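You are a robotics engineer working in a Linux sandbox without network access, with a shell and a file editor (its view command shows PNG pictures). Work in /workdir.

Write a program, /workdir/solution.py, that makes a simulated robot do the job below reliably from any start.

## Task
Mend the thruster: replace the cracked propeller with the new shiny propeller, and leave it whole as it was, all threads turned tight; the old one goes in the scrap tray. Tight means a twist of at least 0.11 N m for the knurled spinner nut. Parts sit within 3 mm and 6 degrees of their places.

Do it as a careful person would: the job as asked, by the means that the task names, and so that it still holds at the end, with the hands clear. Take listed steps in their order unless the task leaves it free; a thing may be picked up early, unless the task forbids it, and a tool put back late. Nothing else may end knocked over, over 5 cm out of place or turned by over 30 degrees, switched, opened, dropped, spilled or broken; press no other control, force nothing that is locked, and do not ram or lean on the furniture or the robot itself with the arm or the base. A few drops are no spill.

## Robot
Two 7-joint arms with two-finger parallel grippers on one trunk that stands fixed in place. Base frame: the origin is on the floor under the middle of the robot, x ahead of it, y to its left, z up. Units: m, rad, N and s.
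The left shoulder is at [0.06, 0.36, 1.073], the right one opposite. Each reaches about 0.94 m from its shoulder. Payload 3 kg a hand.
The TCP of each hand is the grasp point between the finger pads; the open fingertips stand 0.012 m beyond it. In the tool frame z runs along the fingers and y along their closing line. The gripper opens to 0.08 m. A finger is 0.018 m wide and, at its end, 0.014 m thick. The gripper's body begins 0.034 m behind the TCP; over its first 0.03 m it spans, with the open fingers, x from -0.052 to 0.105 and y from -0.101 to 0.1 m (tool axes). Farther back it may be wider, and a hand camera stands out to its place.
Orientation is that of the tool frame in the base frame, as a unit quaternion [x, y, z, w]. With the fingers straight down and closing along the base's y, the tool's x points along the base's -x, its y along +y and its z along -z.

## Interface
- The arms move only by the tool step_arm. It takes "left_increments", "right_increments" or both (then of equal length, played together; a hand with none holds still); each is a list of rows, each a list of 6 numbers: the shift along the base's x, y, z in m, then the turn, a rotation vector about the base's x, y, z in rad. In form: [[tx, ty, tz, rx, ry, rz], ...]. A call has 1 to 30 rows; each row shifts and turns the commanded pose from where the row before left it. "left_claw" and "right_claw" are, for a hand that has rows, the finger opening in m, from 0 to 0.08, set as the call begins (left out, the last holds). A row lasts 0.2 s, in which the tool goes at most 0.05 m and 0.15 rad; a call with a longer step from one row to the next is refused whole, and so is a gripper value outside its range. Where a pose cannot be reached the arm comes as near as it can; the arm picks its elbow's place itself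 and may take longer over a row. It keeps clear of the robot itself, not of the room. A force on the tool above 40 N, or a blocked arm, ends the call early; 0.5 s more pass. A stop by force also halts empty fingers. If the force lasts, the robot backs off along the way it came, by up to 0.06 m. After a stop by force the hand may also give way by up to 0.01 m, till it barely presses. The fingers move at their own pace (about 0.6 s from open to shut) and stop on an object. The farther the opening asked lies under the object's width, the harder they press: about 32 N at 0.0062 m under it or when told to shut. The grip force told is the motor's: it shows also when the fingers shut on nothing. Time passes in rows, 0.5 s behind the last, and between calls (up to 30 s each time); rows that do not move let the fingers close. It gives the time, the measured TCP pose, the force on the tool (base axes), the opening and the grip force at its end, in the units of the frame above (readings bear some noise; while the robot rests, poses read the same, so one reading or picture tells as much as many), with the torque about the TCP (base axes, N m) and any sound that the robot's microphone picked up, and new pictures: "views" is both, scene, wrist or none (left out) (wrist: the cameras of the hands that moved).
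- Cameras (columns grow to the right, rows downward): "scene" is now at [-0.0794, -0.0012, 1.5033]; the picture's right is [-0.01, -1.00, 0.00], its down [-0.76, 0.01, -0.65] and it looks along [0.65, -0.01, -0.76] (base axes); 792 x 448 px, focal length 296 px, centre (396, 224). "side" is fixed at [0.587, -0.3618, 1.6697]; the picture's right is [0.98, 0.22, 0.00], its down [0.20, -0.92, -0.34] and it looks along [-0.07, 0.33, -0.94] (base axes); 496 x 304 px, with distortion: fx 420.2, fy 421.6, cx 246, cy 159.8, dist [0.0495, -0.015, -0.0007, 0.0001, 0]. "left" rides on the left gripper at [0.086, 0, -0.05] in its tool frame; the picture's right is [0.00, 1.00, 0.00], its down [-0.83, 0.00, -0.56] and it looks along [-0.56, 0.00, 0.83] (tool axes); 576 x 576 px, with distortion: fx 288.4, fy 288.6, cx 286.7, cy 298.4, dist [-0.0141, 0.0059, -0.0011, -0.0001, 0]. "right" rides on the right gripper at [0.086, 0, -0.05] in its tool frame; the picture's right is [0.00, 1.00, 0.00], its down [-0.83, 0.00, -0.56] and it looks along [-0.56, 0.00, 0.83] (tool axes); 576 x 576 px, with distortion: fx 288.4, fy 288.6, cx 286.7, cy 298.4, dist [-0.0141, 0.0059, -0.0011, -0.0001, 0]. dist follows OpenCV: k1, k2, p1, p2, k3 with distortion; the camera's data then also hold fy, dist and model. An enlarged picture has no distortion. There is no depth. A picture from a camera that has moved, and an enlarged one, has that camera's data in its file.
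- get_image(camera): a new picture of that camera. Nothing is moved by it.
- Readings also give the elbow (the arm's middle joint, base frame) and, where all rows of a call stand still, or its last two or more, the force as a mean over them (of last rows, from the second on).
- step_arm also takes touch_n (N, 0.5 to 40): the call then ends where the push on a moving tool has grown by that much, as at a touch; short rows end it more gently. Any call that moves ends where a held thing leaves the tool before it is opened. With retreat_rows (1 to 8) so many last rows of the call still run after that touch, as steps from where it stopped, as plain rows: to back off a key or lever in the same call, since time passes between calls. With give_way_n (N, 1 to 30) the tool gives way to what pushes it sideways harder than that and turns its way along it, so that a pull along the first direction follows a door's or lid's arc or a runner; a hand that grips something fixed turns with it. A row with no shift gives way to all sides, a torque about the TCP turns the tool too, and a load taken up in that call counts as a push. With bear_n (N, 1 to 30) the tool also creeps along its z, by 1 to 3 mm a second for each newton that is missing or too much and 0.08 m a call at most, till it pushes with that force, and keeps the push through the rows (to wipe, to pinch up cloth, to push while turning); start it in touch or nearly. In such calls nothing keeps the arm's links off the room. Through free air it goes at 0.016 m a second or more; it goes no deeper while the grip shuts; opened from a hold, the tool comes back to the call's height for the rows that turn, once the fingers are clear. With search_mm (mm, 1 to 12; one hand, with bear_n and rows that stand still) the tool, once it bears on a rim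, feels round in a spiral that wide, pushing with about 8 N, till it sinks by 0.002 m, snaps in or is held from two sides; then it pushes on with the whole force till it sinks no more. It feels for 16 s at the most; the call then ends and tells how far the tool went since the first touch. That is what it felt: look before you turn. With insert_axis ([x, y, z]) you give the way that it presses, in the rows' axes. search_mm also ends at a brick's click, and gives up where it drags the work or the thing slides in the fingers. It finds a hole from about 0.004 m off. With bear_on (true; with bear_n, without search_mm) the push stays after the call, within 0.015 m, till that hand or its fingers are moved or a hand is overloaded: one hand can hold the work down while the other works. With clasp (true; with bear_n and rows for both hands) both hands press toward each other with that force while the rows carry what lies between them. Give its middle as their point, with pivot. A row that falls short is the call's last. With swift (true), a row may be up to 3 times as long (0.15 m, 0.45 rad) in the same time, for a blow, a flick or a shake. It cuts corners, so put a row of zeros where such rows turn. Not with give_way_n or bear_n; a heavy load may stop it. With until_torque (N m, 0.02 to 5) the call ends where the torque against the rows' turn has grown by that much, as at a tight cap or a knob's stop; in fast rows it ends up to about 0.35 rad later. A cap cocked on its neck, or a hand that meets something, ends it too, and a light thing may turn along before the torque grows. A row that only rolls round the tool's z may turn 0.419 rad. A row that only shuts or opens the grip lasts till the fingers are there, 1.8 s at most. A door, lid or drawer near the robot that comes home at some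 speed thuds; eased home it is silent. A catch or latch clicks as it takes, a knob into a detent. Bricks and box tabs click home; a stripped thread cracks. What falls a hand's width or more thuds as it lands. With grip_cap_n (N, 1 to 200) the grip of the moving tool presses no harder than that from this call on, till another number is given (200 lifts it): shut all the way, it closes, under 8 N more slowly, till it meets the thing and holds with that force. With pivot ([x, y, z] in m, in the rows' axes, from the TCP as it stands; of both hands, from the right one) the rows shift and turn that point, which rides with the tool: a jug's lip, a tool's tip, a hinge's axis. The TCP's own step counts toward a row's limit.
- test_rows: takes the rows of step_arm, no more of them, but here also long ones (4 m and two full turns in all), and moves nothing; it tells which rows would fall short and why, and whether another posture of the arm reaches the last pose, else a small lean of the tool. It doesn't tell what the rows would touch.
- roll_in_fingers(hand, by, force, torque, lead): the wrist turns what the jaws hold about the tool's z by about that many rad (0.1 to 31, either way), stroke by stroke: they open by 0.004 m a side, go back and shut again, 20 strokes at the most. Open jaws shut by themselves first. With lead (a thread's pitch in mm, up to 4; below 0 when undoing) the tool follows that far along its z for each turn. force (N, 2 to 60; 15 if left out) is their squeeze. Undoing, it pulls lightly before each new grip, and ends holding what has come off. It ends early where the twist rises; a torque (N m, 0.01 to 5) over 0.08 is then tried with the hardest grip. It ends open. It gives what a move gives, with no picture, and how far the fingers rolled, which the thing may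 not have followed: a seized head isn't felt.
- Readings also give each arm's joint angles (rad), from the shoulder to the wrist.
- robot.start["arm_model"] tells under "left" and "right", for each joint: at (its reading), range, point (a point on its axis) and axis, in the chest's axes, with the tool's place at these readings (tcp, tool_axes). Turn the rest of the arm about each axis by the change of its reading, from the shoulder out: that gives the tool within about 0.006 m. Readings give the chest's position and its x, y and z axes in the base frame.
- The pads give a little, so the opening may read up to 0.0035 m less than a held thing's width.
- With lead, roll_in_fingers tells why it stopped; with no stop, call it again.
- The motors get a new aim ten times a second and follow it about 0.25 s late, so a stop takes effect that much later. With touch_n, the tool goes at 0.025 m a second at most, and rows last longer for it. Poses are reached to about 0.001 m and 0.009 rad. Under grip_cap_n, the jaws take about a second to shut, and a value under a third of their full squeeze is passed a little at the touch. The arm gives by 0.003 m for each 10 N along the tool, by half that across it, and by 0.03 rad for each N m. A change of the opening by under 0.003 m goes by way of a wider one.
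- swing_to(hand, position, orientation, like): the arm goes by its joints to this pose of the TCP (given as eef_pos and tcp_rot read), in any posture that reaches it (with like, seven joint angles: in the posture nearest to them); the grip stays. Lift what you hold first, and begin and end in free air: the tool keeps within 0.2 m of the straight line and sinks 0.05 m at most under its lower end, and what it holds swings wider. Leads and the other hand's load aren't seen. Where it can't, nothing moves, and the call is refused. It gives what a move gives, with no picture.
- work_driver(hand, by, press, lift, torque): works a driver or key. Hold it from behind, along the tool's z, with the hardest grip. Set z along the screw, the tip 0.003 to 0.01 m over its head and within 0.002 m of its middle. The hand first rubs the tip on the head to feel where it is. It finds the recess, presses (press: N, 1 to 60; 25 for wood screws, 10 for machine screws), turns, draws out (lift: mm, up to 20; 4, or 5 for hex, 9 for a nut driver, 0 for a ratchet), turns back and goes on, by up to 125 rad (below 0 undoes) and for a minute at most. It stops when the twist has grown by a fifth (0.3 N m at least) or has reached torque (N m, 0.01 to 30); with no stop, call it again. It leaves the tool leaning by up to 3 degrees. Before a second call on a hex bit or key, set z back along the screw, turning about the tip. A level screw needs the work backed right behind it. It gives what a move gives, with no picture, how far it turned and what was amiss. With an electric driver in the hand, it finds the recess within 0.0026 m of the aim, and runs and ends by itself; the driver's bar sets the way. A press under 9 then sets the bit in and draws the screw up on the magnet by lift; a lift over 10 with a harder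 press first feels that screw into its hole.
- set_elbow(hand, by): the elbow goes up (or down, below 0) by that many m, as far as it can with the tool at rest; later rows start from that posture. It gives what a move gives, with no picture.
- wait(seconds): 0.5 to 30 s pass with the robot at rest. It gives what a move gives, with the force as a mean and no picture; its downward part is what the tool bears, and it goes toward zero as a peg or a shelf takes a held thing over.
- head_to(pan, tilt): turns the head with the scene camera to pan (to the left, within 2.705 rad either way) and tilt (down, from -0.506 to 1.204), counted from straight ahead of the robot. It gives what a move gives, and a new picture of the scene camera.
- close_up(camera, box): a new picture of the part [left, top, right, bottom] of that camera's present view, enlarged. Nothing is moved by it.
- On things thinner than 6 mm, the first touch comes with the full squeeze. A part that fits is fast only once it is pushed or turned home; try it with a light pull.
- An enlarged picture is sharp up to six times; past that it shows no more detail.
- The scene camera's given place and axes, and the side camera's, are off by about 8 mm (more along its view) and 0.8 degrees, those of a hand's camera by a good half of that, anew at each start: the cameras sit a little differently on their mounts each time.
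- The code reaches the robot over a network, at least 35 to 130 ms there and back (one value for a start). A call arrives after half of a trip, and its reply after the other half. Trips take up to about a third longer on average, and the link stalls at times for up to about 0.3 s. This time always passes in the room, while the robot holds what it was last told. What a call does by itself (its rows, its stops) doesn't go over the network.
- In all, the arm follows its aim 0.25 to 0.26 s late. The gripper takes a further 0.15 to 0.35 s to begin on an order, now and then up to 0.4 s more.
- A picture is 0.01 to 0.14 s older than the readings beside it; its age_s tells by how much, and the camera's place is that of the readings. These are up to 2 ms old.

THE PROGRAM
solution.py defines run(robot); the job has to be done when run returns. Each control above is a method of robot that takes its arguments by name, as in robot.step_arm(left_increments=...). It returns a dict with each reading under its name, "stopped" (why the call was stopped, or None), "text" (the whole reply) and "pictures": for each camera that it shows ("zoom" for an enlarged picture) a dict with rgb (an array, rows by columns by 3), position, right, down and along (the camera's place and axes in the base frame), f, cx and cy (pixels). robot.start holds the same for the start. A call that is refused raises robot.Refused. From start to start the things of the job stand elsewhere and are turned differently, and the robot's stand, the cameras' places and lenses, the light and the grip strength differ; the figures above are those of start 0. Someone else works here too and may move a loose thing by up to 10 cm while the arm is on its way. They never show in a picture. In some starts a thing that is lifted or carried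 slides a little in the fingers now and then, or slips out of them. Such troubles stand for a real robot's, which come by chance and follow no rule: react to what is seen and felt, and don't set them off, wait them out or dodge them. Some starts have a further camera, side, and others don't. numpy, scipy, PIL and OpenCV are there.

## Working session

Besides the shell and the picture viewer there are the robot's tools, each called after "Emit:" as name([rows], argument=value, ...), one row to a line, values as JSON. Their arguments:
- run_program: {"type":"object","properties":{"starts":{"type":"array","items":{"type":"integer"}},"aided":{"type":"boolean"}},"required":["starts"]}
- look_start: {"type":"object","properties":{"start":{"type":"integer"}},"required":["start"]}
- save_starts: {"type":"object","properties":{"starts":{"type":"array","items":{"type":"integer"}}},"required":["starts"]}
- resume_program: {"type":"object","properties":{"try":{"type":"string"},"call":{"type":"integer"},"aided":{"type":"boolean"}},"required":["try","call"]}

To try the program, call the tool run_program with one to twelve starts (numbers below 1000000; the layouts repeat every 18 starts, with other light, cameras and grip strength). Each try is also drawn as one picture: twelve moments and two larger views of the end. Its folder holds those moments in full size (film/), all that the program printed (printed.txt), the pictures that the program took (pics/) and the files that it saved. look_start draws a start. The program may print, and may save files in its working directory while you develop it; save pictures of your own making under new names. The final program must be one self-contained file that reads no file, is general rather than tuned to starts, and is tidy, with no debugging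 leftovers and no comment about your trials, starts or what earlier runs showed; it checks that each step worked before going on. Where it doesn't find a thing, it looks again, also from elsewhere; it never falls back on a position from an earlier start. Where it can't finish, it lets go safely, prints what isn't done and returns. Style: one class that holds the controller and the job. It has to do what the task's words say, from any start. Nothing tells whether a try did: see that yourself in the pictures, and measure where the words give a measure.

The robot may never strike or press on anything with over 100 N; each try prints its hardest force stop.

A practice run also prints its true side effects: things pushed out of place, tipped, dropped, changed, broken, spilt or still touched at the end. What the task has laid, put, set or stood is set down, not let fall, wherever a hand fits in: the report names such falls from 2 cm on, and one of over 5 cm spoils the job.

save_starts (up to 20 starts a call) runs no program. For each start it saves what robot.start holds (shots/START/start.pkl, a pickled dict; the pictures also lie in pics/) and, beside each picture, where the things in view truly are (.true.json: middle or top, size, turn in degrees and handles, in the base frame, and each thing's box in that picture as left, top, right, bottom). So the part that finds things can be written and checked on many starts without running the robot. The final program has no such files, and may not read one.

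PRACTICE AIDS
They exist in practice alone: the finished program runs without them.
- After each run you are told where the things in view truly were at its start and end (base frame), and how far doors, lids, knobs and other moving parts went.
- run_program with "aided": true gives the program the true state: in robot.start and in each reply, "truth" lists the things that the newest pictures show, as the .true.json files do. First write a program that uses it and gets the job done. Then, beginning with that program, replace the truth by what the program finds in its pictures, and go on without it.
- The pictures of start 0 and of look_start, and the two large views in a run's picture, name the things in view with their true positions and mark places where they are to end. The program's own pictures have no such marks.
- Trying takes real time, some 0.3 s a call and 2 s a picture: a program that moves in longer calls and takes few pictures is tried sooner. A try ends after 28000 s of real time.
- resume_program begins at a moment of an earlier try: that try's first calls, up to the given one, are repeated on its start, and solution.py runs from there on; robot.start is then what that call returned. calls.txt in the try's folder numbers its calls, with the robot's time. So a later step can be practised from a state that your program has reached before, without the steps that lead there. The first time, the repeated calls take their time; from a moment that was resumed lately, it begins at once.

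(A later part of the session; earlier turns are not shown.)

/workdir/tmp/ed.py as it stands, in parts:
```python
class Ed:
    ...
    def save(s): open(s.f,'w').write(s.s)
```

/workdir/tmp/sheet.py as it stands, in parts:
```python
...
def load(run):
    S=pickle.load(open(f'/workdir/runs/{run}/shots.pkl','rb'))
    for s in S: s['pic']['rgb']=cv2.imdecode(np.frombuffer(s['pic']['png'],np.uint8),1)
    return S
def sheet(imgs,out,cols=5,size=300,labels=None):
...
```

```bash
cd /workdir && for s in 23; do awk '/STEP fit_new/{p=1} p' runs/020_start$s/log.txt | cut -c1-170 | head -150; done
```

```text
 220.7 STEP fit_new_propeller table 0.7403 axis [ 0.56561186 -0.07043605  0.        ]
 223.1  m8 [ 0.641  -0.2708  0.8915] y50 F [-1  0  0] M 0.03 w 0.08   
 226.6  m9 [ 0.6406 -0.2703  0.8898] y-241 F [ 0  1 -1] M 0.0 w 0.08   
 227.6 UPR(0s) new [19, 20] 0.97 [ 0.6413 -0.2697  0.7402] tilt 0 yaw 91 err [0.1 0.  0.2] dyaw -1 ttilt 0
 229.6  m3 [ 0.641  -0.2705  0.8906] y-260 F [0 0 0] M -0.03 w 0.0373   
 231.1  m4 [ 0.6402 -0.2702  0.7975] y-260 F [0 0 0] M -0.02 w 0.0373   
 232.6 FIT new [21] 1.00 [ 0.641  -0.27    0.7403] tilt 0 yaw -28 err [-0.1 -0.2  0.3] dyaw -0 ttilt 0
 234.5  m6 [ 0.6402 -0.2701  0.7674] y-260 F [ 0 -1  0] M 0.0 w 0.0373 {'touch_n': 6}  
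 236.0 FIT new [22] 0.87 [ 0.6411 -0.2696  0.7403] tilt 0 yaw -28 err [-0.   0.2  0.3] dyaw -0 ttilt 0
 236.9  m1 [ 0.6402 -0.2701  0.7675] y-260 F [-1  1  0] M 0.0 w 0.0373   
 237.6  m1 [ 0.6406 -0.2697  0.7676] y-260 F [0 0 0] M 0.02 w 0.0373   
 238.8  m1 [ 0.6407 -0.2695  0.7676] y-260 F [-1  0  0] M -0.01 w 0.0166   
 238.8 GRIP new [ 0.3 -0.1 27.3] [-0.  0. -1.]
 240.8  m5 [ 0.6405 -0.2695  0.864 ] y-260 F [0 0 0] M 0.0 w 0.0002  the held thing left the tool; the commanded pose 
 243.4 TROUBLE the new propeller slipped out of the fingers
 244.3  m2 [ 0.6393 -0.2681  0.8989] y-260 F [ 1  0 -1] M -0.03 w 0.0002   
 245.6  m1 [ 0.6403 -0.2686  0.8898] y-260 F [-1  0 -1] M 0.0 w 0.0798   
 249.1  m9 [ 0.6408 -0.2709  0.89  ] y31 F [1 0 0] M 0.02 w 0.0798   
 250.1 UPR(0s) new [23, 24] 0.96 [ 0.6403 -0.2692  0.7402] tilt 0 yaw 89 err [ 0.  -0.   0.2] dyaw 0 ttilt 0
 251.7  m1 [ 0.6408 -0.2703  0.89  ] y30 F [-1  0  0] M -0.01 w 0.0373   
 253.0  m4 [ 0.6408 -0.2694  0.7979] y30 F [0 0 1] M 0.01 w 0.0373   
 254.6 FIT new [25] 1.00 [ 0.6403 -0.2692  0.7403] tilt 0 yaw -31 err [ 0.  -0.1  0.3] dyaw 0 ttilt 0
 256.4  m6 [ 0.6409 -0.2687  0.7678] y30 F [-1  0  0] M -0.04 w 0.0373 {'touch_n': 6}  
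 258.0 FIT new [26] 0.94 [ 0.64   -0.2689  0.7403] tilt 0 yaw -30 err [-0.2  0.2  0.3] dyaw 1 ttilt 0
 258.8  m1 [ 0.6404 -0.2694  0.7679] y30 F [1 0 0] M 0.03 w 0.0373   
 259.6  m1 [ 0.6403 -0.2691  0.7676] y30 F [0 0 0] M 0.0 w 0.0373   
 260.7  m1 [ 0.6403 -0.2689  0.7676] y30 F [ 0  0 -1] M -0.01 w 0.0168   
 260.7 GRIP new [ 0.2  0.  27.3] [ 0. -0. -1.]
 262.3  m5 [ 0.6399 -0.2685  0.8653] y30 F [0 0 0] M -0.01 w 0.0   
 264.9 TROUBLE the new propeller slipped out of the fingers
 265.6  m2 [ 0.6398 -0.2685  0.8654] y30 F [0 0 0] M 0.04 w 0.0  the held thing left the tool; the commanded pose 
 266.6  m2 [ 0.6397 -0.2688  0.89  ] y30 F [0 0 1] M -0.01 w 0.0   
 267.9  m1 [ 0.6406 -0.2696  0.8901] y30 F [ 0  0 -1] M -0.01 w 0.08   
 271.4  m9 [ 0.6393 -0.269   0.8893] y-262 F [0 0 0] M -0.02 w 0.08   
 272.4 UPR(0s) new [27, 28] 0.00 [ 0.64   -0.2689  0.7403] tilt 0 yaw 0 err [-41.   93.5   0.3] dyaw 55 ttilt 180
 272.4 TIP(0s) new [27, 28] 0.00 [ 0.6308 -0.2689  0.7441] tilt 45 yaw 0 err [-41.   93.5   0.3] dyaw 55 ttilt 180
 275.6  m12 [ 0.6395 -0.2697  1.1206] y-262 F [1 1 0] M 0.02 w 0.08   
 278.0  m9 [ 0.499  -0.1771  1.1211] y30 F [ 0  0 -1] M 0.0 w 0.08   
 280.5  m4 [ 0.4408 -0.0726  1.121 ] y30 F [-1  0  0] M -0.01 w 0.08   
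 284.6  m12 [ 0.6824 -0.3682  0.889 ] y30 F [0 0 0] M 0.02 w 0.08   
 288.1  m9 [ 0.6828 -0.3671  0.8897] y-261 F [0 0 0] M -0.05 w 0.08   
 289.3 UPR(0s) new [31, 32] 0.84 [ 0.6805 -0.3623  0.7516] tilt 0 yaw 65 err [-0.6  0.2 11.6] dyaw 0 ttilt 180
 289.3 TIP(2s) new [31, 32] 0.96 [ 0.6804 -0.3623  0.7667] tilt 180 yaw -175 err [-0.5  0.2  0.7] dyaw 0 ttilt 180
 295.7  m19 [ 0.7095 -0.3638  0.8901] y6 F [0 1 0] M -0.01 w 0.0367   ['right hand out of reach, approached as far as the arm can: r']
 296.5  m2 [ 0.7084 -0.3632  0.89  ] y6 F [0 0 0] M 0.01 w 0.0367   ['right hand out of reach, approached as far as the arm can: r']
 296.5 TROUBLE the arm did not arrive: fell short
 297.4  m2 [ 0.7075 -0.3635  0.892 ] y6 F [1 0 1] M -0.03 w 0.0367   ['right hand out of reach, approached as far as the arm can: r']
 299.4  m6 [ 0.681  -0.3625  0.8905] y6 F [0 0 0] M 0.01 w 0.0801   
 302.8  m9 [ 0.6814 -0.3621  0.8898] y74 F [0 1 0] M -0.02 w 0.0801   
 303.9 UPR(0s) new [33, 34] 0.86 [ 0.6806 -0.3619  0.7511] tilt 1 yaw 65 err [-0.5  0.5 11.1] dyaw 0 ttilt 180
 305.4  m1 [ 0.6815 -0.3617  0.8897] y70 F [-1  0  0] M -0.01 w 0.0373   
 306.8  m4 [ 0.6828 -0.3613  0.8083] y70 F [0 0 1] M -0.03 w 0.0373   
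 308.3 FIT new [35] 0.86 [ 0.6805 -0.3619  0.7511] tilt 1 yaw 65 err [-0.6  0.5 11.1] dyaw 0 ttilt 180
 310.2  m6 [ 0.6808 -0.3619  0.7785] y70 F [-1 -1  0] M 0.0 w 0.0373 {'touch_n': 6}  
 311.7 FIT new [36] 0.57 [ 0.6806 -0.3618  0.7511] tilt 1 yaw 65 err [-0.6  0.7 11.1] dyaw 0 ttilt 180
 312.6  m1 [ 0.6808 -0.3619  0.7787] y70 F [0 0 0] M 0.01 w 0.0373   
 313.7  m1 [ 0.6808 -0.3619  0.7787] y70 F [1 0 0] M 0.02 w 0.0   
 315.3  m1 [ 0.6808 -0.3619  0.7787] y70 F [-1  0  0] M -0.04 w 0.0321   
 315.3 TROUBLE the fingers missed the new propeller
 316.2  m2 [ 0.6812 -0.362   0.8135] y70 F [-1  1  0] M 0.01 w 0.0321   
 317.6  m4 [ 0.6807 -0.3631  0.8888] y70 F [ 0  0 -1] M -0.02 w 0.0321   
 319.2  m1 [ 0.6814 -0.363   0.8894] y70 F [ 1  0 -1] M 0.01 w 0.08   
 322.6  m9 [ 0.6821 -0.3615  0.8909] y1 F [ 0  0 -1] M -0.02 w 0.08   
 323.7 UPR(0s) new [37, 38] 0.84 [ 0.6807 -0.362   0.7511] tilt 1 yaw 65 err [-0.4  0.4 11.1] dyaw 0 ttilt 180
 323.7 TIP(2s) new [37, 38] 0.97 [ 0.6806 -0.362   0.7662] tilt 180 yaw 65 err [-0.3  0.4  0.2] dyaw 0 ttilt 180
 328.5  m10 [ 0.7106 -0.3788  0.8916] y-30 F [0 0 1] M -0.02 w 0.0376   
 330.6  m5 [ 0.7083 -0.3772  0.7784] y-30 F [0 0 0] M -0.01 w 0.0376   
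 332.1 FIT new [39] 0.98 [ 0.6801 -0.3618  0.7662] tilt 180 yaw -175 err [-0.8  0.6  0.2] dyaw 0 ttilt 180
 334.0  m6 [ 0.6919 -0.3674  0.757 ] y-30 F [0 0 0] M 0.02 w 0.0376 {'touch_n': 6}  
 335.5 FIT new [40] 0.64 [ 0.6784 -0.3602  0.7662] tilt 180 yaw -161 err [-0.2  0.9 -1.8] dyaw 1 ttilt 167
 336.4  m1 [ 0.6906 -0.366   0.7569] y-30 F [0 0 0] M 0.03 w 0.0376   
 337.2  m1 [ 0.6889 -0.3656  0.7572] y-30 F [0 0 0] M 0.01 w 0.0376   
 338.0  m1 [ 0.6885 -0.3667  0.7565] y-29 F [0 0 0] M 0.01 w 0.0376   
 338.7  m1 [ 0.6888 -0.3666  0.7568] y-30 F [1 1 1] M 0.01 w 0.0374   
 339.9  m1 [ 0.6887 -0.3666  0.7565] y-30 F [1 0 0] M -0.05 w 0.0167   
 339.9 GRIP new [15.4 -0.1  1.8] [-0.71  0.    0.7 ]
 339.9 SPOT new [ 0.739 -0.272  0.   ]
 340.7  m1 [ 0.6877 -0.3655  0.7699] y-30 F [-1  1 -1] M -0.01 w 0.0167   
 341.9  m3 [ 0.7453 -0.2805  0.7707] y-50 F [0 0 0] M -0.01 w 0.0167   
 342.9 FIT new [41] 0.27 [ 0.7341 -0.2762  0.7793] tilt 162 yaw -165 err [-2.  -0.2 -1.1] dyaw -4 ttilt 178
 342.9 FIT new [41] 0.27 [ 0.7355 -0.2773  0.7742] tilt 164 yaw -166 err [-0.8 -1.5 -6.3] dyaw -5 ttilt 178
 343.8  m1 [ 0.7455 -0.2803  0.7702] y-50 F [0 0 0] M 0.02 w 0.0167   
 345.4  m4 [ 0.7466 -0.2805  0.7554] y-50 F [0 0 1] M 0.0 w 0.0167 {'touch_n': 3} the force on the tool changed by as much as was  
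 346.5  m1 [ 0.7466 -0.2805  0.7554] y-50 F [0 0 0] M -0.02 w 0.0317   
 347.5  m2 [ 0.749  -0.285   0.7621] y-50 F [0 1 0] M -0.03 w 0.0317   ['right hand out of reach, approached as far as the arm can: r']
 349.4  m7 [ 0.7472 -0.2866  0.8888] y-50 F [ 1  0 -1] M -0.02 w 0.0317   
 351.3  m6 [ 0.7371 -0.2728  0.8906] y-50 F [1 0 0] M -0.02 w 0.08   
 354.8  m9 [ 0.7375 -0.2715  0.8905] y19 F [0 0 0] M -0.03 w 0.08   
 355.9 UPR(0s) new [42, 43] 0.85 [ 0.7375 -0.2738  0.7518] tilt 0 yaw -41 err [-0.3  0.2 11.8] dyaw 0 ttilt 180
 355.9 TIP(2s) new [42, 43] 0.96 [ 0.7374 -0.2738  0.7668] tilt 180 yaw -41 err [-0.2  0.3  0.8] dyaw 0 ttilt 180
 359.7  m5 [ 0.7518 -0.2664  0.8901] y27 F [0 0 0] M 0.01 w 0.0374   
 361.3  m5 [ 0.7523 -0.2662  0.7839] y27 F [1 0 1] M 0.0 w 0.0374   
 362.9 FIT new [44] 0.90 [ 0.737  -0.274   0.7668] tilt 180 yaw -161 err [-0.7  0.   0.8] dyaw 0 ttilt 180
 364.6  m6 [ 0.7456 -0.2702  0.7695] y27 F [0 0 1] M 0.03 w 0.0374 {'touch_n': 6} the force on the tool changed by as much as was  
 364.6 TROUBLE the fingers met something beside the new propeller
 365.6  m2 [ 0.7586 -0.2642  0.8013] y27 F [0 0 0] M -0.01 w 0.0374   
 367.2  m8 [ 0.7586 -0.2645  0.9786] y27 F [ 0 -1  0] M 0.0 w 0.0799   ['right hand out of reach, approached as far as the arm can: r']
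```

```bash
cd /workdir && for s in 25; do awk '/STEP refit_nut/{p=1} p' runs/020_start$s/log.txt | cut -c1-200 | head -80; done
```

```text
 284.4 STEP refit_nut table 0.7402 axis [ 0.63649608 -0.0000385   0.        ]
 285.4  m2 [ 0.6382 -0.0056  0.8869] y-267 F [-1  0  0] M -0.04 w 0.0321   
 286.1  m1 [ 0.637  -0.0017  0.8882] y-267 F [0 0 0] M -0.01 w 0.0321   
 287.9  m6 [ 0.7036 -0.1993  0.8881] y-267 F [-1  0  0] M 0.02 w 0.0796   
 291.4  m9 [ 0.7038 -0.2     0.8883] y24 F [1 0 0] M -0.01 w 0.0796   
 292.5 UPR(0s) nut [25, 26] 1.00 [ 0.7052 -0.1982  0.7411] tilt 0 yaw -0 err [ 0.2 -0.3  1.1] dyaw -0 ttilt 0
 293.9  m1 [ 0.705  -0.1988  0.8885] y30 F [1 0 0] M 0.01 w 0.043   
 295.5  m5 [ 0.7042 -0.1994  0.7841] y30 F [0 0 0] M 0.0 w 0.043   
 297.1 FIT nut [27] 1.00 [ 0.7059 -0.198   0.7402] tilt 0 yaw -0 err [0.9 0.  0.2] dyaw -0 ttilt 0
 299.0  m6 [ 0.7051 -0.199   0.7539] y30 F [-1  1 -1] M -0.01 w 0.043 {'touch_n': 6}  
 300.5 FIT nut [28] 1.00 [ 0.7059 -0.1979  0.7402] tilt 0 yaw -0 err [0.9 0.1 0.2] dyaw -0 ttilt 0
 301.4  m1 [ 0.7051 -0.1987  0.7541] y30 F [ 0  0 -1] M -0.02 w 0.043   
 302.2  m1 [ 0.706  -0.1982  0.7527] y30 F [-1  0  0] M -0.02 w 0.043   
 303.0  m1 [ 0.7057 -0.1971  0.7542] y30 F [ 0  1 -1] M -0.03 w 0.043   
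 303.7  m1 [ 0.7059 -0.1982  0.7532] y30 F [ 0  0 -1] M -0.01 w 0.043   
 304.9  m1 [ 0.7057 -0.198   0.7525] y30 F [ 0 -1  0] M 0.02 w 0.0222   
 304.9 GRIP nut [-0.1 -0.  12.3] [-0.  0. -1.]
 306.6  m5 [ 0.7053 -0.1985  0.8507] y30 F [-1 -1 -1] M -0.01 w 0.0222   
 308.5  m6 [ 0.6441 -0.0129  0.8469] y40 F [-1  1 -1] M 0.0 w 0.0  the held thing left the tool; the commanded pose ['heard: thud']
 311.1 TROUBLE the nut slipped out of the fingers
 312.1  m2 [ 0.6434 -0.0132  0.8819] y40 F [ 0 -1  0] M -0.02 w 0.0   
 312.9  m1 [ 0.6447 -0.0133  0.8897] y40 F [0 0 0] M 0.03 w 0.0   
 314.4  m1 [ 0.6448 -0.0137  0.8898] y40 F [-1 -1  1] M -0.03 w 0.0797   
 318.0  m9 [ 0.6438 -0.0138  0.8906] y-251 F [0 0 0] M -0.02 w 0.0797   
 319.0 UPR(0s) nut [29, 30] 0.00 [ 0.6441 -0.0128  0.7402] tilt 0 yaw 0 err [-57.9 152.2   0.2] dyaw -0 ttilt 95
 319.0 TIP(0s) nut [29, 30] 0.00 [ 0.6363 -0.0128  0.7434] tilt 45 yaw 0 err [-57.9 152.2   0.2] dyaw -0 ttilt 95
 322.3  m12 [ 0.6448 -0.0149  1.1196] y-252 F [-1  0 -1] M 0.01 w 0.0797   
 324.9  m10 [ 0.5747 -0.11    1.1196] y32 F [0 0 0] M 0.01 w 0.0797   
 327.2  m3 [ 0.5086 -0.0043  1.1217] y32 F [0 0 1] M 0.0 w 0.0797   
 330.9  m9 [ 0.7061 -0.1625  0.8898] y32 F [-1  1  1] M 0.02 w 0.0797   
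 334.4  m9 [ 0.7033 -0.1624  0.8901] y-259 F [0 1 0] M -0.03 w 0.0797   
 335.5 UPR(0s) nut [33, 34] 0.64 [ 0.7008 -0.1603  0.7451] tilt 18 yaw -0 err [-1.5  1.2  4.5] dyaw -0 ttilt 95
 335.5 TIP(1s) nut [33, 34] 1.00 [ 0.6951 -0.1565  0.7521] tilt 95 yaw -143 err [0.6 0.5 0. ] dyaw 0 ttilt 95
 341.8  m25 [ 0.7179 -0.1826  0.8909] y-47 F [0 0 0] M 0.01 w 0.043   
 343.5  m5 [ 0.7154 -0.1806  0.7772] y-47 F [ 0  0 -1] M 0.02 w 0.043   
 345.1 FIT nut [35] 1.00 [ 0.695  -0.1564  0.7521] tilt 95 yaw -143 err [0.5 0.6 0. ] dyaw 0 ttilt 95
 346.9  m6 [ 0.7032 -0.1674  0.7575] y-47 F [0 0 0] M 0.0 w 0.043 {'touch_n': 6}  
 348.5 FIT nut [36] 1.00 [ 0.6952 -0.1565  0.7521] tilt 95 yaw -143 err [0.7 0.4 0. ] dyaw 0 ttilt 95
 349.4  m1 [ 0.7032 -0.1677  0.7575] y-47 F [0 0 0] M 0.01 w 0.043   
 350.1  m1 [ 0.7041 -0.1663  0.7574] y-47 F [0 0 0] M 0.0 w 0.043   
 350.9  m1 [ 0.7042 -0.1653  0.7562] y-47 F [1 0 0] M 0.0 w 0.043   
 351.7  m1 [ 0.7041 -0.1654  0.7561] y-47 F [ 0 -1  0] M -0.02 w 0.043   
 352.5  m1 [ 0.7043 -0.1667  0.7554] y-47 F [ 1 -1  1] M 0.02 w 0.043   
 354.1  m1 [ 0.7042 -0.1666  0.7551] y-47 F [ 1 -1  0] M 0.0 w 0.0223   
 354.1 GRIP nut [ 7.4  0.  11.7] [-0.77 -0.   -0.64]
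 354.1 SPOT nut [ 0.703 -0.177  0.   ]
 355.0  m1 [ 0.7039 -0.1669  0.7693] y-47 F [-1  0 -1] M -0.01 w 0.0223   
 356.0  m2 [ 0.7166 -0.1867  0.7678] y-37 F [0 0 1] M -0.04 w 0.0223   
 357.0 FIT nut [37] 1.00 [ 0.7061 -0.1779  0.7654] tilt 98 yaw -136 err [ 0.8  0.5 -0. ] dyaw -0 ttilt 96
 357.0 FIT nut [37] 0.79 [ 0.7074 -0.1787  0.7603] tilt 100 yaw -138 err [ 2.  -0.3 -5.6] dyaw -0 ttilt 96
 358.0  m1 [ 0.7168 -0.1861  0.7681] y-37 F [0 0 0] M -0.04 w 0.0223   
 359.7  m5 [ 0.7148 -0.1851  0.7552] y-37 F [0 0 0] M 0.01 w 0.0223 {'touch_n': 3} the force on the tool changed by as much as was  
 360.7  m1 [ 0.7143 -0.1854  0.7552] y-37 F [0 0 1] M -0.02 w 0.0385   
 361.6  m2 [ 0.7244 -0.194   0.7701] y-37 F [0 0 0] M 0.03 w 0.0385   ['right hand out of reach, approached as far as the arm can: r']
 363.6  m7 [ 0.7248 -0.1927  0.8907] y-37 F [0 0 0] M -0.01 w 0.0385   
 365.4  m6 [ 0.7144 -0.1828  0.8893] y-37 F [ 0 -1 -1] M 0.03 w 0.0799   
 368.9  m9 [ 0.7131 -0.1835  0.8882] y32 F [ 0 -1 -1] M 0.02 w 0.0799   
 370.0 UPR(0s) nut [38, 39] 0.66 [ 0.7094 -0.184   0.7447] tilt 15 yaw -1 err [-2.5  0.8  4.3] dyaw 0 ttilt 95
 370.0 TIP(1s) nut [38, 39] 1.00 [ 0.7018 -0.1807  0.7524] tilt 99 yaw -109 err [ 0.7  0.1 -0.3] dyaw -0 ttilt 95
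 374.1  m14 [ 0.729  -0.1998  0.8896] y-35 F [0 0 0] M 0.0 w 0.0428   
 377.2  m5 [ 0.7294 -0.1984  0.8442] y-35 F [0 1 0] M -0.02 w 0.0428   ['right hand out of reach, approached as far as the arm can: r']
 378.2  m3 [ 0.7276 -0.2014  0.8197] y-35 F [ 0 -1  0] M 0.01 w 0.0428   ['right hand out of reach, approached as far as the arm can: r']
 378.2 TROUBLE the arm did not arrive: fell short
 379.0  m2 [ 0.7277 -0.2022  0.8229] y-35 F [0 0 0] M 0.03 w 0.0428   ['right hand out of reach, approached as far as the arm can: r']
 380.4  m4 [ 0.7275 -0.2008  0.89  ] y-35 F [0 0 0] M 0.02 w 0.0428   
 382.2  m6 [ 0.7104 -0.1882  0.8896] y-35 F [-1 -1 -1] M -0.01 w 0.0798   
 385.9  m9 [ 0.7116 -0.1865  0.889 ] y34 F [1 0 0] M -0.01 w 0.0798   
 386.9 UPR(0s) nut [40, 41] 0.64 [ 0.7085 -0.1836  0.7448] tilt 13 yaw -0 err [-1.7  1.   4.5] dyaw 0 ttilt 95
 386.9 TIP(0s) nut [40, 41] 1.00 [ 0.7016 -0.1804  0.7525] tilt 97 yaw -108 err [0.5 0.2 0.2] dyaw -0 ttilt 95
 391.1  m15 [ 0.7295 -0.2008  0.8893] y-36 F [0 0 0] M -0.02 w 0.0427   
 392.7  m5 [ 0.7264 -0.2007  0.8095] y-36 F [ 0 -1  0] M 0.01 w 0.0427   ['right hand out of reach, approached as far as the arm can: r']
 393.4  m2 [ 0.7258 -0.2012  0.801 ] y-36 F [0 1 0] M 0.01 w 0.0427   ['right hand out of reach, approached as far as the arm can: r']
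 393.4 TROUBLE the arm did not arrive: fell short
 394.3  m2 [ 0.726  -0.2024  0.8024] y-36 F [-2  0  1] M -0.03 w 0.0427   ['right hand out of reach, approached as far as the arm can: r']
 396.0  m5 [ 0.7271 -0.2044  0.8916] y-36 F [1 0 1] M 0.01 w 0.0427   
 397.9  m6 [ 0.7113 -0.1879  0.8929] y-36 F [0 1 0] M 0.0 w 0.0802   
 401.4  m9 [ 0.7111 -0.1875  0.8914] y33 F [-1  1 -1] M -0.01 w 0.0802   
 402.5 UPR(0s) nut [42, 43] 0.64 [ 0.7084 -0.1838  0.745 ] tilt 13 yaw -0 err [-1.9  0.8  4.7] dyaw -0 ttilt 95
 402.5 TIP(0s) nut [42, 43] 1.00 [ 0.7015 -0.1806  0.7527] tilt 97 yaw -108 err [0.4 0.1 0.3] dyaw -0 ttilt 95
 406.7  m15 [ 0.7296 -0.2006  0.8931] y-35 F [0 1 1] M 0.0 w 0.043   
```

```bash
cd /workdir && grep -E "SPOT|guard" runs/020_start18/log.txt | cut -c1-160 | tail -8; for d in runs/018_* runs/020_*; do grep -B3 -A0 "slipped" $d/log.txt | cut -c1-110 | sed "s|^|${d#runs/} |"; grep -A14 "slipped" $d/log.txt | grep -E "UPR|TIP" | head -1 | cut -c1-140; done
```

```text
  27.2 FIT guard [3, 4, 5, 6, 7, 8] 0.88 [ 0.6369 -0.0001  0.7813] tilt 0 yaw 45 err [ 0.9 -0.1  0.8] dyaw 0 ttilt 0
  27.2 FIT guard [3, 4, 5, 6, 7, 8] 0.88 [ 0.6369 -0.0001  0.7823] tilt 0 yaw 45 err [ 0.9 -0.1  1.8] dyaw 0 ttilt 0
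  33.6 FIT guard [3, 4, 5, 6, 7, 8] 0.87 [ 0.6369 -0.0001  0.7804] tilt 0 yaw 45 err [ 0.9 -0.1 -0.1] dyaw 0 ttilt 0
  48.3 GRIP guard [ 0.2 -0.3 79.8] [ 0.  0. -1.]
  48.3 SPOT guard [ 0.627 -0.134  0.   ]
  52.2 FIT guard [9] 0.86 [ 0.6269 -0.1337  0.8504] tilt 0 yaw 45 err [ 0.9 -0.7  0.9] dyaw 0 ttilt 0
  52.2 FIT guard [9] 0.86 [ 0.6269 -0.1337  0.8504] tilt 0 yaw 45 err [ 0.9 -0.6  0.9] dyaw 0 ttilt 0
 160.6 SPOT nut [ 0.755 -0.146  0.   ]
018_start10  248.4  m1 [ 0.7852 -0.1482  0.768 ] y80 F [0 0 0] M 0.02 w 0.017   
018_start10  250.0  m5 [ 0.7831 -0.1506  0.8655] y80 F [0 0 0] M 0.02 w 0.017   
018_start10  252.3  m6 [0.6363 0.0009 0.8675] y34 F [-1  0 -1] M -0.02 w 0.0002  the held thing left the tool; the command
018_start10  254.8 TROUBLE the new propeller slipped out of the fingers
 261.6 UPR(0s) new [24, 25] 0.00 [0.6363 0.0008 0.7405] tilt 0 yaw 0 err [-77.8  74.9   0.5] dyaw 9 ttilt 0
018_start17  173.8 SPOT nut [ 0.516 -0.063  0.   ]
018_start17  174.7  m1 [ 0.6367 -0.0003  0.8506] y-145 F [ 1  0 -1] M 0.0 w 0.023   
018_start17  175.9  m20 [ 0.6299 -0.004   0.8547] y-157 F [ 0 -1  2] M 0.01 w 0.0  the held thing left the tool; the comma
018_start17  178.5 TROUBLE the nut slipped out of the fingers
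 185.7 UPR(0s) nut [10, 11] 0.00 [ 0.6299 -0.004   0.7405] tilt 0 yaw 0 err [ -6.1  -4.  -79.5] dyaw 0 ttilt 0
018_start4  178.1 FIT nut [10] 0.75 [ 0.7683 -0.2159  0.8375] tilt 1 yaw -110 err [ 0.5 -0.2  1.5] dyaw -0 ttilt 0
018_start4  179.2  m1 [ 0.7689 -0.2165  0.8506] y-259 F [ 0  0 -1] M 0.0 w 0.022   
018_start4  181.8  m21 [ 0.7691 -0.2161  0.8088] y-259 F [0 1 0] M -0.01 w 0.0 {'touch_n': 3} the held thing left the too
018_start4  184.4 TROUBLE the nut slipped out of the fingers
 193.1 UPR(0s) nut [11, 12] 1.00 [ 0.769  -0.216   0.7415] tilt 1 yaw -0 err [-0.  -0.3  1.5] dyaw -0 ttilt 0
020_start10  202.5  m1 [0.6364 0.0006 0.8151] y-230 F [-3  1  0] M 0.03 w 0.0168   
020_start10  202.5 GRIP old [ 0.5 -0.  26.8] [-0.  0. -1.]
020_start10  203.7  m3 [0.636  0.0005 0.8644] y-230 F [0 0 0] M 0.0 w 0.0   
020_start10  206.3 TROUBLE the cracked propeller slipped out of the fingers
 214.1 UPR(0s) tray [14, 15] 1.00 [0.4878 0.0643 0.7414] tilt 1 yaw 125 err [ 0.9 -0.6  1.4] dyaw -0 ttilt 0
020_start12  205.1 GRIP old [-0.2  0.1 27.5] [ 0.01 -0.01 -1.  ]
020_start12  206.3  m3 [ 0.6353 -0.001   0.8653] y80 F [ 0  0 -1] M 0.03 w 0.0173   
020_start12  207.9  m5 [0.4654 0.0628 0.8654] y80 F [0 0 0] M 0.0 w 0.0   ['heard: thud']
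020_start12  210.5 TROUBLE the cracked propeller slipped out of the fingers
 218.4 UPR(0s) tray [14, 15] 0.95 [0.465  0.0644 0.7416] tilt 1 yaw -30 err [ 0.1 -0.5  1.6] dyaw -0 ttilt 0
020_start19  238.4  m1 [ 0.7206 -0.244   0.7671] y60 F [ 0 -1 -1] M 0.01 w 0.0172   
020_start19  238.4 GRIP new [-0.1  0.  26.6] [ 0. -0. -1.]
020_start19  240.1  m5 [ 0.7209 -0.2435  0.8649] y60 F [0 0 0] M -0.01 w 0.0   
020_start19  242.7 TROUBLE the new propeller slipped out of the fingers
 250.2 UPR(0s) new [23, 24] 0.96 [ 0.7216 -0.2428  0.7399] tilt 0 yaw 31 err [-0.8  0.1 -0.1] dyaw -1 ttilt 0
020_start23  238.8  m1 [ 0.6407 -0.2695  0.7676] y-260 F [-1  0  0] M -0.01 w 0.0166   
020_start23  238.8 GRIP new [ 0.3 -0.1 27.3] [-0.  0. -1.]
020_start23  240.8  m5 [ 0.6405 -0.2695  0.864 ] y-260 F [0 0 0] M 0.0 w 0.0002  the held thing left the tool; the command
020_start23  243.4 TROUBLE the new propeller slipped out of the fingers
020_start23 --
020_start23  260.7  m1 [ 0.6403 -0.2689  0.7676] y30 F [ 0  0 -1] M -0.01 w 0.0168   
020_start23  260.7 GRIP new [ 0.2  0.  27.3] [ 0. -0. -1.]
020_start23  262.3  m5 [ 0.6399 -0.2685  0.8653] y30 F [0 0 0] M -0.01 w 0.0   
020_start23  264.9 TROUBLE the new propeller slipped out of the fingers
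 250.1 UPR(0s) new [23, 24] 0.96 [ 0.6403 -0.2692  0.7402] tilt 0 yaw 89 err [ 0.  -0.   0.2] dyaw 0 ttilt 0
020_start25  304.9 GRIP nut [-0.1 -0.  12.3] [-0.  0. -1.]
020_start25  306.6  m5 [ 0.7053 -0.1985  0.8507] y30 F [-1 -1 -1] M -0.01 w 0.0222   
020_start25  308.5  m6 [ 0.6441 -0.0129  0.8469] y40 F [-1  1 -1] M 0.0 w 0.0  the held thing left the tool; the commanded
020_start25  311.1 TROUBLE the nut slipped out of the fingers
 319.0 UPR(0s) nut [29, 30] 0.00 [ 0.6441 -0.0128  0.7402] tilt 0 yaw 0 err [-57.9 152.2   0.2] dyaw -0 ttilt 95
```

View /workdir/runs/020_start18/film.png

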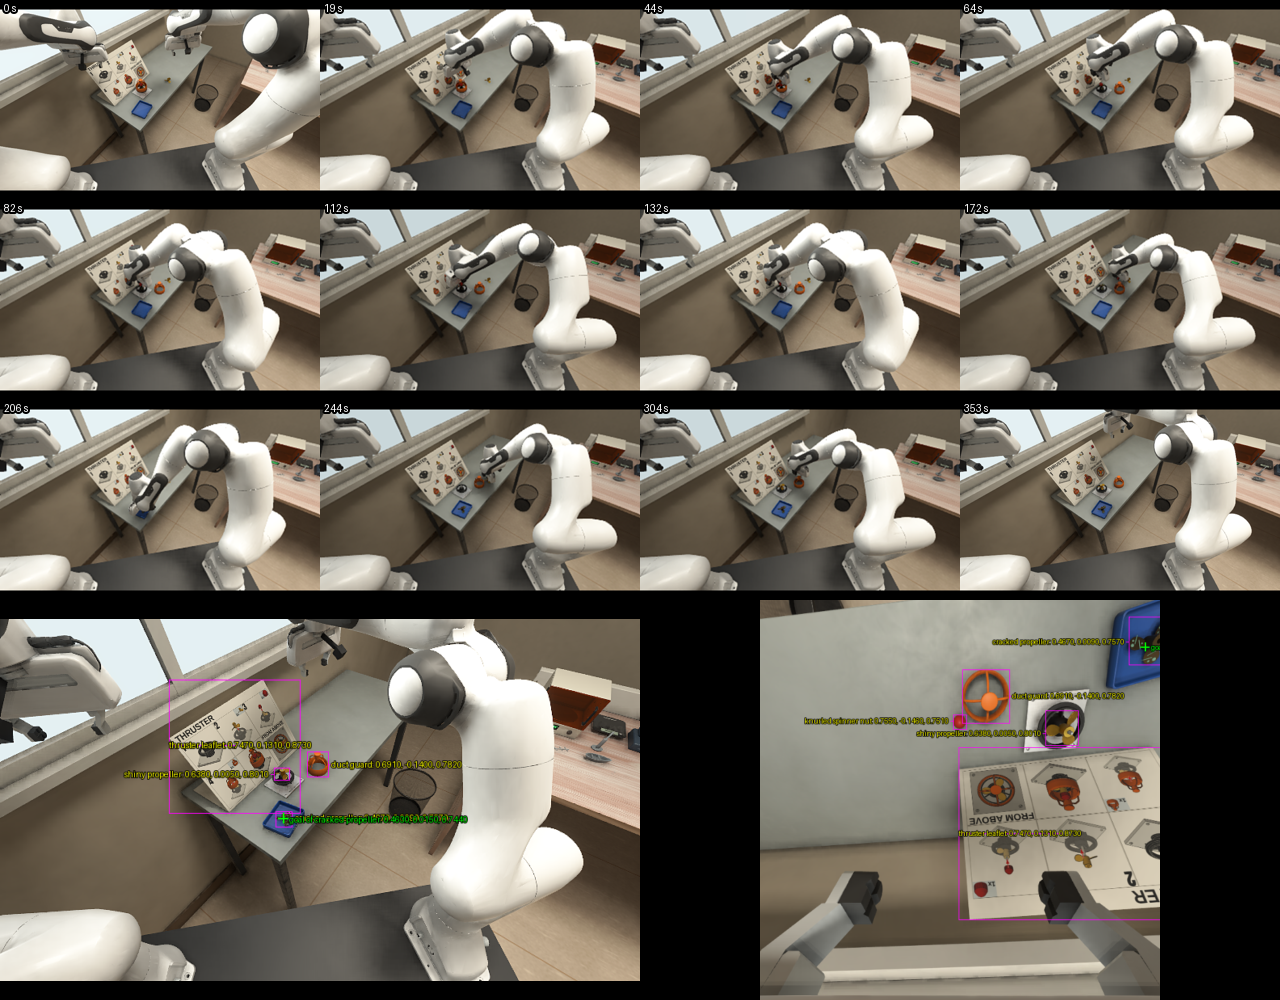

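```bash
cd /workdir && awk '$1>155 && $1<260' runs/020_start18/log.txt | cut -c1-130 | grep -v "m1 " | head -70; ls runs/020_start18/film; python - <<'E'
from PIL import Image
import glob
fs=sorted(glob.glob('/workdir/runs/020_start18/film/*'))
ims=[Image.open(f) for f in fs[6:11]]
print(ims[0].size)
W,H=ims[0].size
sh=Image.new('RGB',(5*400,440))
for i,im in enumerate(ims): sh.paste(im.crop((int(W*.33),int(H*.25),int(W*.58),int(H*.74))).resize((400,440)),(400*i,0))
sh.save('/workdir/tmp/sheet.png')
E
```

```text
 155.6 AXIS [0.6365 0.    ] h 0.0793 [0.636, 0.0, 0.831] 61.0
 159.4  m16 [0.6367 0.0002 0.8341] y-144 F [0 1 0] M -0.03 w 0.0223   
 160.6  m3 [ 0.6361 -0.0005  0.8386] y-144 F [1 0 0] M -0.02 w 0.0223 {'touch_n': 5}  
 160.6 SPOT nut [ 0.755 -0.146  0.   ]
 164.4  m12 [ 0.7552 -0.1464  0.85  ] y-234 F [0 0 0] M 0.0 w 0.0223   
 165.5 FIT nut [10] 1.00 [ 0.7555 -0.1464  0.8379] tilt 1 yaw -90 err [ 0.4 -0.3  0.9] dyaw -0 ttilt 0
 165.5 FIT nut [10] 1.00 [ 0.7555 -0.1464  0.8379] tilt 1 yaw -90 err [ 0.3 -0.3  0.9] dyaw -0 ttilt 0
 171.6  m21 [ 0.7551 -0.1467  0.7533] y-234 F [-1  0  0] M -0.01 w 0.0223 {'touch_n': 3} the force on the tool changed by as much 
 173.5  m2 [ 0.7551 -0.146   0.7883] y-234 F [ 0 -1  0] M 0.02 w 0.0383   
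 173.5 STEP scrap_old_propeller table 0.7404 axis [0.63651122 0.00003747 0.        ]
 175.3  m6 [ 0.7555 -0.1469  0.8903] y-234 F [1 0 0] M -0.01 w 0.0383   
 178.0  m9 [0.4615 0.0137 0.8895] y-234 F [0 0 0] M 0.0 w 0.0795   
 181.6  m9 [0.4628 0.0142 0.8902] y57 F [0 0 0] M 0.03 w 0.0795   
 182.7 UPR(0s) tray [11, 12] 0.94 [0.4625 0.0138 0.7414] tilt 0 yaw 145 err [ 0.4 -0.1  1.4] dyaw -0 ttilt 0
 184.5  m5 [ 0.6368 -0.0006  0.8897] y57 F [-1  0  0] M 0.01 w 0.0795   
 185.6 FIT old [13] 0.13 [ 0.6373 -0.0001  0.7884] tilt 0 yaw -2 err [ 0.5 -0.3  0.4] dyaw 43 ttilt 0
 185.6 FIT old [13] 0.09 [ 0.6368 -0.0001  0.7884] tilt 0 yaw 15 err [ 0.1 -0.3  0.4] dyaw -60 ttilt 0
 185.6 FIT old [13] 0.14 [ 0.6367 -0.0002  0.7884] tilt 0 yaw 41 err [-0.  -0.5  0.4] dyaw -34 ttilt 0
 185.6 FIT old [13] 0.94 [ 0.6369 -0.0001  0.7884] tilt 0 yaw 75 err [ 0.2 -0.4  0.4] dyaw 0 ttilt 0
 185.6 FIT old [13] 0.94 [ 0.6369 -0.0001  0.7884] tilt 0 yaw 75 err [ 0.2 -0.4  0.4] dyaw 0 ttilt 0
 185.6 FIT old [13] 0.26 [ 0.6372 -0.0001  0.7884] tilt 0 yaw 88 err [ 0.4 -0.4  0.4] dyaw 13 ttilt 0
 188.3  m2 [ 0.6364 -0.0007  0.8453] y50 F [ 0 -1  1] M -0.02 w 0.0365   
 191.7  m6 [ 0.6364 -0.0003  0.8164] y50 F [0 0 0] M -0.02 w 0.0365 {'touch_n': 6}  
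 196.2 GRIP old [ 0.1 -0.  27.1] [-0.  0. -1.]
 197.5  m3 [ 0.6385 -0.001   0.8641] y50 F [ 0  1 -1] M -0.01 w 0.0172   
 199.1  m5 [0.4624 0.0131 0.8635] y50 F [0 0 0] M 0.03 w 0.0172   
 200.2 FIT old [14] 0.98 [0.4627 0.0125 0.8369] tilt 1 yaw 74 err [ 0.9 -0.7  0.9] dyaw 1 ttilt 0
 200.2 FIT old [14] 0.98 [0.4627 0.0125 0.8369] tilt 1 yaw 74 err [ 0.9 -0.7  0.9] dyaw 1 ttilt 0
 205.9  m20 [0.4635 0.0143 0.7715] y50 F [1 1 0] M 0.03 w 0.0172 {'touch_n': 3} the force on the tool changed by as much as was  
 208.2  m2 [0.462  0.0135 0.8065] y50 F [0 0 0] M 0.01 w 0.0323   
 209.8  m5 [0.4625 0.0142 0.8905] y50 F [0 1 0] M -0.01 w 0.0323   
 214.9  m9 [0.4616 0.013  0.8901] y-241 F [1 0 0] M 0.01 w 0.0804   
 216.1 UPR(0s) tray [15, 16] 0.94 [0.4631 0.0146 0.7407] tilt 0 yaw 145 err [ 0.  -0.3  0.7] dyaw -0 ttilt 0
 220.7  m9 [0.463  0.014  0.8904] y50 F [0 1 0] M 0.02 w 0.0804   
 221.8 UPR(0s) old [17, 18] 0.79 [0.4635 0.0124 0.7449] tilt 0 yaw 73 err [ 0.5 -0.9  0.9] dyaw 0 ttilt 0
 221.8 TIP(2s) old [17, 18] 0.80 [0.4635 0.0125 0.7449] tilt 0 yaw -167 err [ 0.5 -0.9  0.9] dyaw 0 ttilt 0
 221.8 STEP fit_new_propeller table 0.7404 axis [0.63651122 0.00003747 0.        ]
 227.2  m9 [ 0.7203 -0.2241  0.8904] y50 F [ 0  0 -1] M -0.01 w 0.0804   
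 230.8  m9 [ 0.72   -0.2232  0.8901] y-241 F [0 0 1] M -0.01 w 0.0804   
 231.8 UPR(0s) new [19, 20] 0.97 [ 0.7207 -0.2233  0.7407] tilt 0 yaw 78 err [-0.1 -0.5  0.7] dyaw -0 ttilt 0
 234.6  m3 [ 0.7197 -0.2239  0.8905] y-260 F [1 1 0] M 0.01 w 0.037   
 236.0  m4 [ 0.7212 -0.2233  0.7993] y-260 F [0 0 0] M -0.02 w 0.037   
 237.6 FIT new [21] 1.00 [ 0.7206 -0.2233  0.7404] tilt 0 yaw -42 err [-0.1 -0.4  0.4] dyaw -0 ttilt 0
 239.6  m6 [ 0.7207 -0.2234  0.768 ] y-260 F [0 0 0] M 0.03 w 0.037 {'touch_n': 6}  
 241.2 FIT new [22] 0.81 [ 0.7208 -0.2228  0.7404] tilt 0 yaw -42 err [-0.   0.1  0.4] dyaw -0 ttilt 0
 244.1 GRIP new [ 0.4 -0.1 27.2] [-0.  0. -1.]
 245.7  m5 [ 0.7201 -0.2228  0.8651] y-260 F [-1  0  0] M 0.01 w 0.0173   
 247.5  m6 [ 0.6359 -0.0004  0.8661] y-262 F [1 0 0] M -0.02 w 0.0173   
 248.6 FIT new [23] 0.90 [ 0.6358 -0.      0.8388] tilt 1 yaw -45 err [-0.6  0.9 -0.2] dyaw 0 ttilt 0
 248.6 FIT new [23] 0.90 [ 0.6359 -0.      0.8388] tilt 1 yaw -45 err [-0.6  0.9 -0.2] dyaw 0 ttilt 0
 251.3  m2 [0.6362 0.0005 0.8552] y-262 F [ 0  0 -1] M 0.0 w 0.0173   
 255.1  m15 [0.6369 0.0005 0.8156] y-262 F [-1  0 -1] M 0.03 w 0.0173 {'touch_n': 5} the force on the tool changed by as much as w
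 256.2 FIT new [24] 0.90 [ 0.6369 -0.0005  0.7882] tilt 1 yaw -45 err [ 0.5 -0.6  0.2] dyaw 0 ttilt 0
 256.2 FIT new [24] 0.90 [ 0.637  -0.0005  0.7882] tilt 1 yaw -45 err [ 0.5 -0.6  0.2] dyaw 0 ttilt 0
 258.5  m2 [ 0.6361 -0.0001  0.8497] y-262 F [0 0 0] M 0.0 w 0.0325   
 258.5 STEP refit_nut table 0.7404 axis [0.63651122 0.00003747 0.        ]
 259.5  m2 [0.6366 0.0002 0.8889] y-262 F [0 0 1] M 0.01 w 0.0325   
00_0s.png
01_19s.png
02_44s.png
03_64s.png
04_82s.png
05_112s.png
06_132s.png
07_172s.png
08_206s.png
09_244s.png
10_304s.png
11_353s.png
(640, 400)
```

View /workdir/tmp/sheet.png

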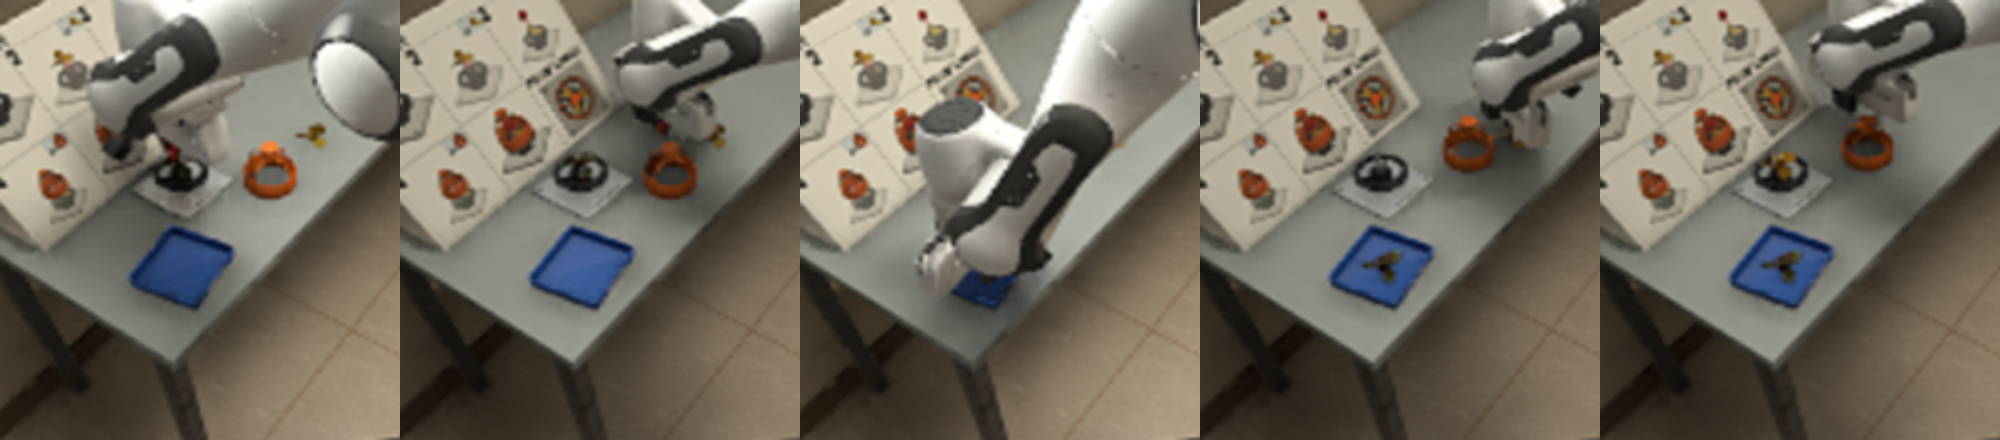

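```bash
cd /workdir && awk '/STEP fit_new/{p=1} /STEP refit_nut/{p=0} p' runs/020_start19/log.txt | grep -E "FIT|GRIP|search|UPR" | cut -c1-150 | tail -8; cat tmp/ed.py; sed -n 1,40p tmp/show.py; python - <<'E'
import pickle,numpy as np,glob
s=pickle.load(open(sorted(glob.glob('/workdir/shots/*/start.pkl'))[0],'rb'))
m=s['arm_model']['right']
for k,v in m.items(): print(k,np.round(np.array(v),4).tolist())
E
```

```text
 250.2 UPR(0s) new [23, 24] 0.96 [ 0.7216 -0.2428  0.7399] tilt 0 yaw 31 err [-0.8  0.1 -0.1] dyaw -1 ttilt 0
 254.7 FIT new [25] 0.98 [ 0.7214 -0.2431  0.7405] tilt 0 yaw 31 err [-0.9 -0.3  0.5] dyaw -1 ttilt 0
 258.1 FIT new [26] 0.98 [ 0.7215 -0.2433  0.7405] tilt 0 yaw 32 err [-0.8 -0.5  0.5] dyaw -0 ttilt 0
 261.6 GRIP new [-0.  -0.1 28. ] [-0.    0.01 -1.  ]
 265.9 FIT new [27] 0.88 [ 0.5664 -0.0725  0.8357] tilt 0 yaw 77 err [-0.3 -0.3  0.7] dyaw -1 ttilt 0
 265.9 FIT new [27] 0.88 [ 0.5664 -0.0725  0.8357] tilt 0 yaw 77 err [-0.3 -0.3  0.7] dyaw -1 ttilt 0
 276.9 FIT new [28] 0.82 [ 0.5652 -0.0712  0.7889] tilt 1 yaw 78 err [-0.6 -1.   0.9] dyaw -1 ttilt 0
 276.9 FIT new [28] 0.80 [ 0.5652 -0.0712  0.7889] tilt 1 yaw 78 err [-0.6 -1.   0.9] dyaw -1 ttilt 0
class Ed:
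    def __init__(s,f='/workdir/main.py'): s.f=f; s.s=open(f).read()
    def __call__(s,a,b):
        assert s.s.count(a)==1,(s.s.count(a),a)
        s.s=s.s.replace(a,b)
    def between(s,a,b,new):
        assert s.s.count(a)==1,(s.s.count(a),a); i=s.s.index(a); j=s.s.index(b,i+len(a)); s.s=s.s[:i]+new+s.s[j:]
    def save(s): open(s.f,'w').write(s.s)
import sys,pickle; sys.path.insert(0,'/workdir'); sys.path.insert(0,'/workdir/tmp')
from main import *; from sheet import sheet
def restore(run):
    D=pickle.load(open(f'/workdir/runs/{run}/dump.pkl','rb')); j=ThrusterRepair.__new__(ThrusterRepair); j.shapes=j.build_shapes(); j.held=None
    for k,v in D['state'].items(): setattr(j,k,v)
    j.shoulder=lambda hand=None:np.array([0.06,0.36 if j.hand=='left' else -0.36,1.073])
    for v in D['views']: v['rgb']=cv2.imdecode(np.frombuffer(v['png'],np.uint8),1); v['masks']={}
    if 'cast' not in D['views'][0]:
        c=j.colour_cast([v for v in D['views'] if v['on_hand']][0]['rgb'])
        for v in D['views']: v['cast']=c if v['on_hand'] else j.colour_cast(D['views'][2]['rgb'])
    return j,D
def overlay(j,name,v,pose,mask=False):
    im=v['rgb'].copy()
    if mask: im[j.colour_mask(v,COLOURS[name])>0.5]//=2; im[...,2][j.colour_mask(v,COLOURS[name])>0.5]=255
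    if pose is not None:
        P,_=j.outline(name,v,pose)
        for u in j.project(v,P@pose[1].T+pose[0]).round().astype(int).tolist(): cv2.circle(im,tuple(u),1,(0,255,0),-1)
    return im
if __name__=='__main__':
    # show.py size cols run:view[:m] ...  (best fit that used this view)
    ims=[];lab=[];cache={}
    for a in sys.argv[3:]:
        run,ids,*m=a.split(':')
        if run not in cache: cache[run]=restore(run)
        j,D=cache[run]
        for i in map(int,ids.split(',')):
            F=[f for f in D['fits'] if i in f[2]]; v=D['views'][i]
            if F: f=max(F,key=lambda f:f[3]); j.mount=f[5]; ims.append(overlay(j,f[1],v,f[4],bool(m))); lab.append(f'{run[4:]} {i} {f[1]} {f[3]:.2f}')
            else: ims.append(v['rgb']); lab.append(f'{run[4:]} {i}')
    sheet(ims,'/workdir/tmp/sheet.png',int(sys.argv[2]),int(sys.argv[1]),lab)
at [0.0602, -0.1068, 0.0394, 2.0665, 0.0045, 1.1818, 0.0976]
range [[-2.8623, 2.8623], [-1.7279, 1.7279], [-2.8623, 2.8623], [0.1047, 3.0369], [-2.8623, 2.8623], [-0.576, 3.1241], [-3.6477, 2.0769]]
point [[0.06, -0.36, 0.0], [0.06, -0.36, 0.0], [0.0264, -0.362, 0.3142], [0.108, -0.3538, 0.323], [0.4927, -0.3158, 0.2537], [0.4927, -0.3158, 0.2537], [0.5803, -0.3072, 0.1467]]
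axis [[0.0, 0.0, 1.0], [-0.0602, 0.9982, 0.0], [-0.1063, -0.0064, 0.9943], [-0.0993, 0.9951, -0.0042], [0.9209, 0.0903, -0.3793], [-0.0976, 0.9952, 0.0], [0.0001, 0.0, -1.0]]Traceback (most recent call last):
    return bound(*args, **kwds)
numpy._core._exceptions._UFuncOutputCastingError: Cannot cast ufunc 'multiply' output from dtype('float64') to dtype('bool') with casting rule 'same_kind'

During handling of the above exception, another exception occurred:

Traceback (most recent call last):
  File "<stdin>", line 4, in <module>
numpy._core._exceptions._UFuncOutputCastingError: Cannot cast ufunc 'multiply' output from dtype('float64') to dtype('bool') with casting rule 'same_kind'
```

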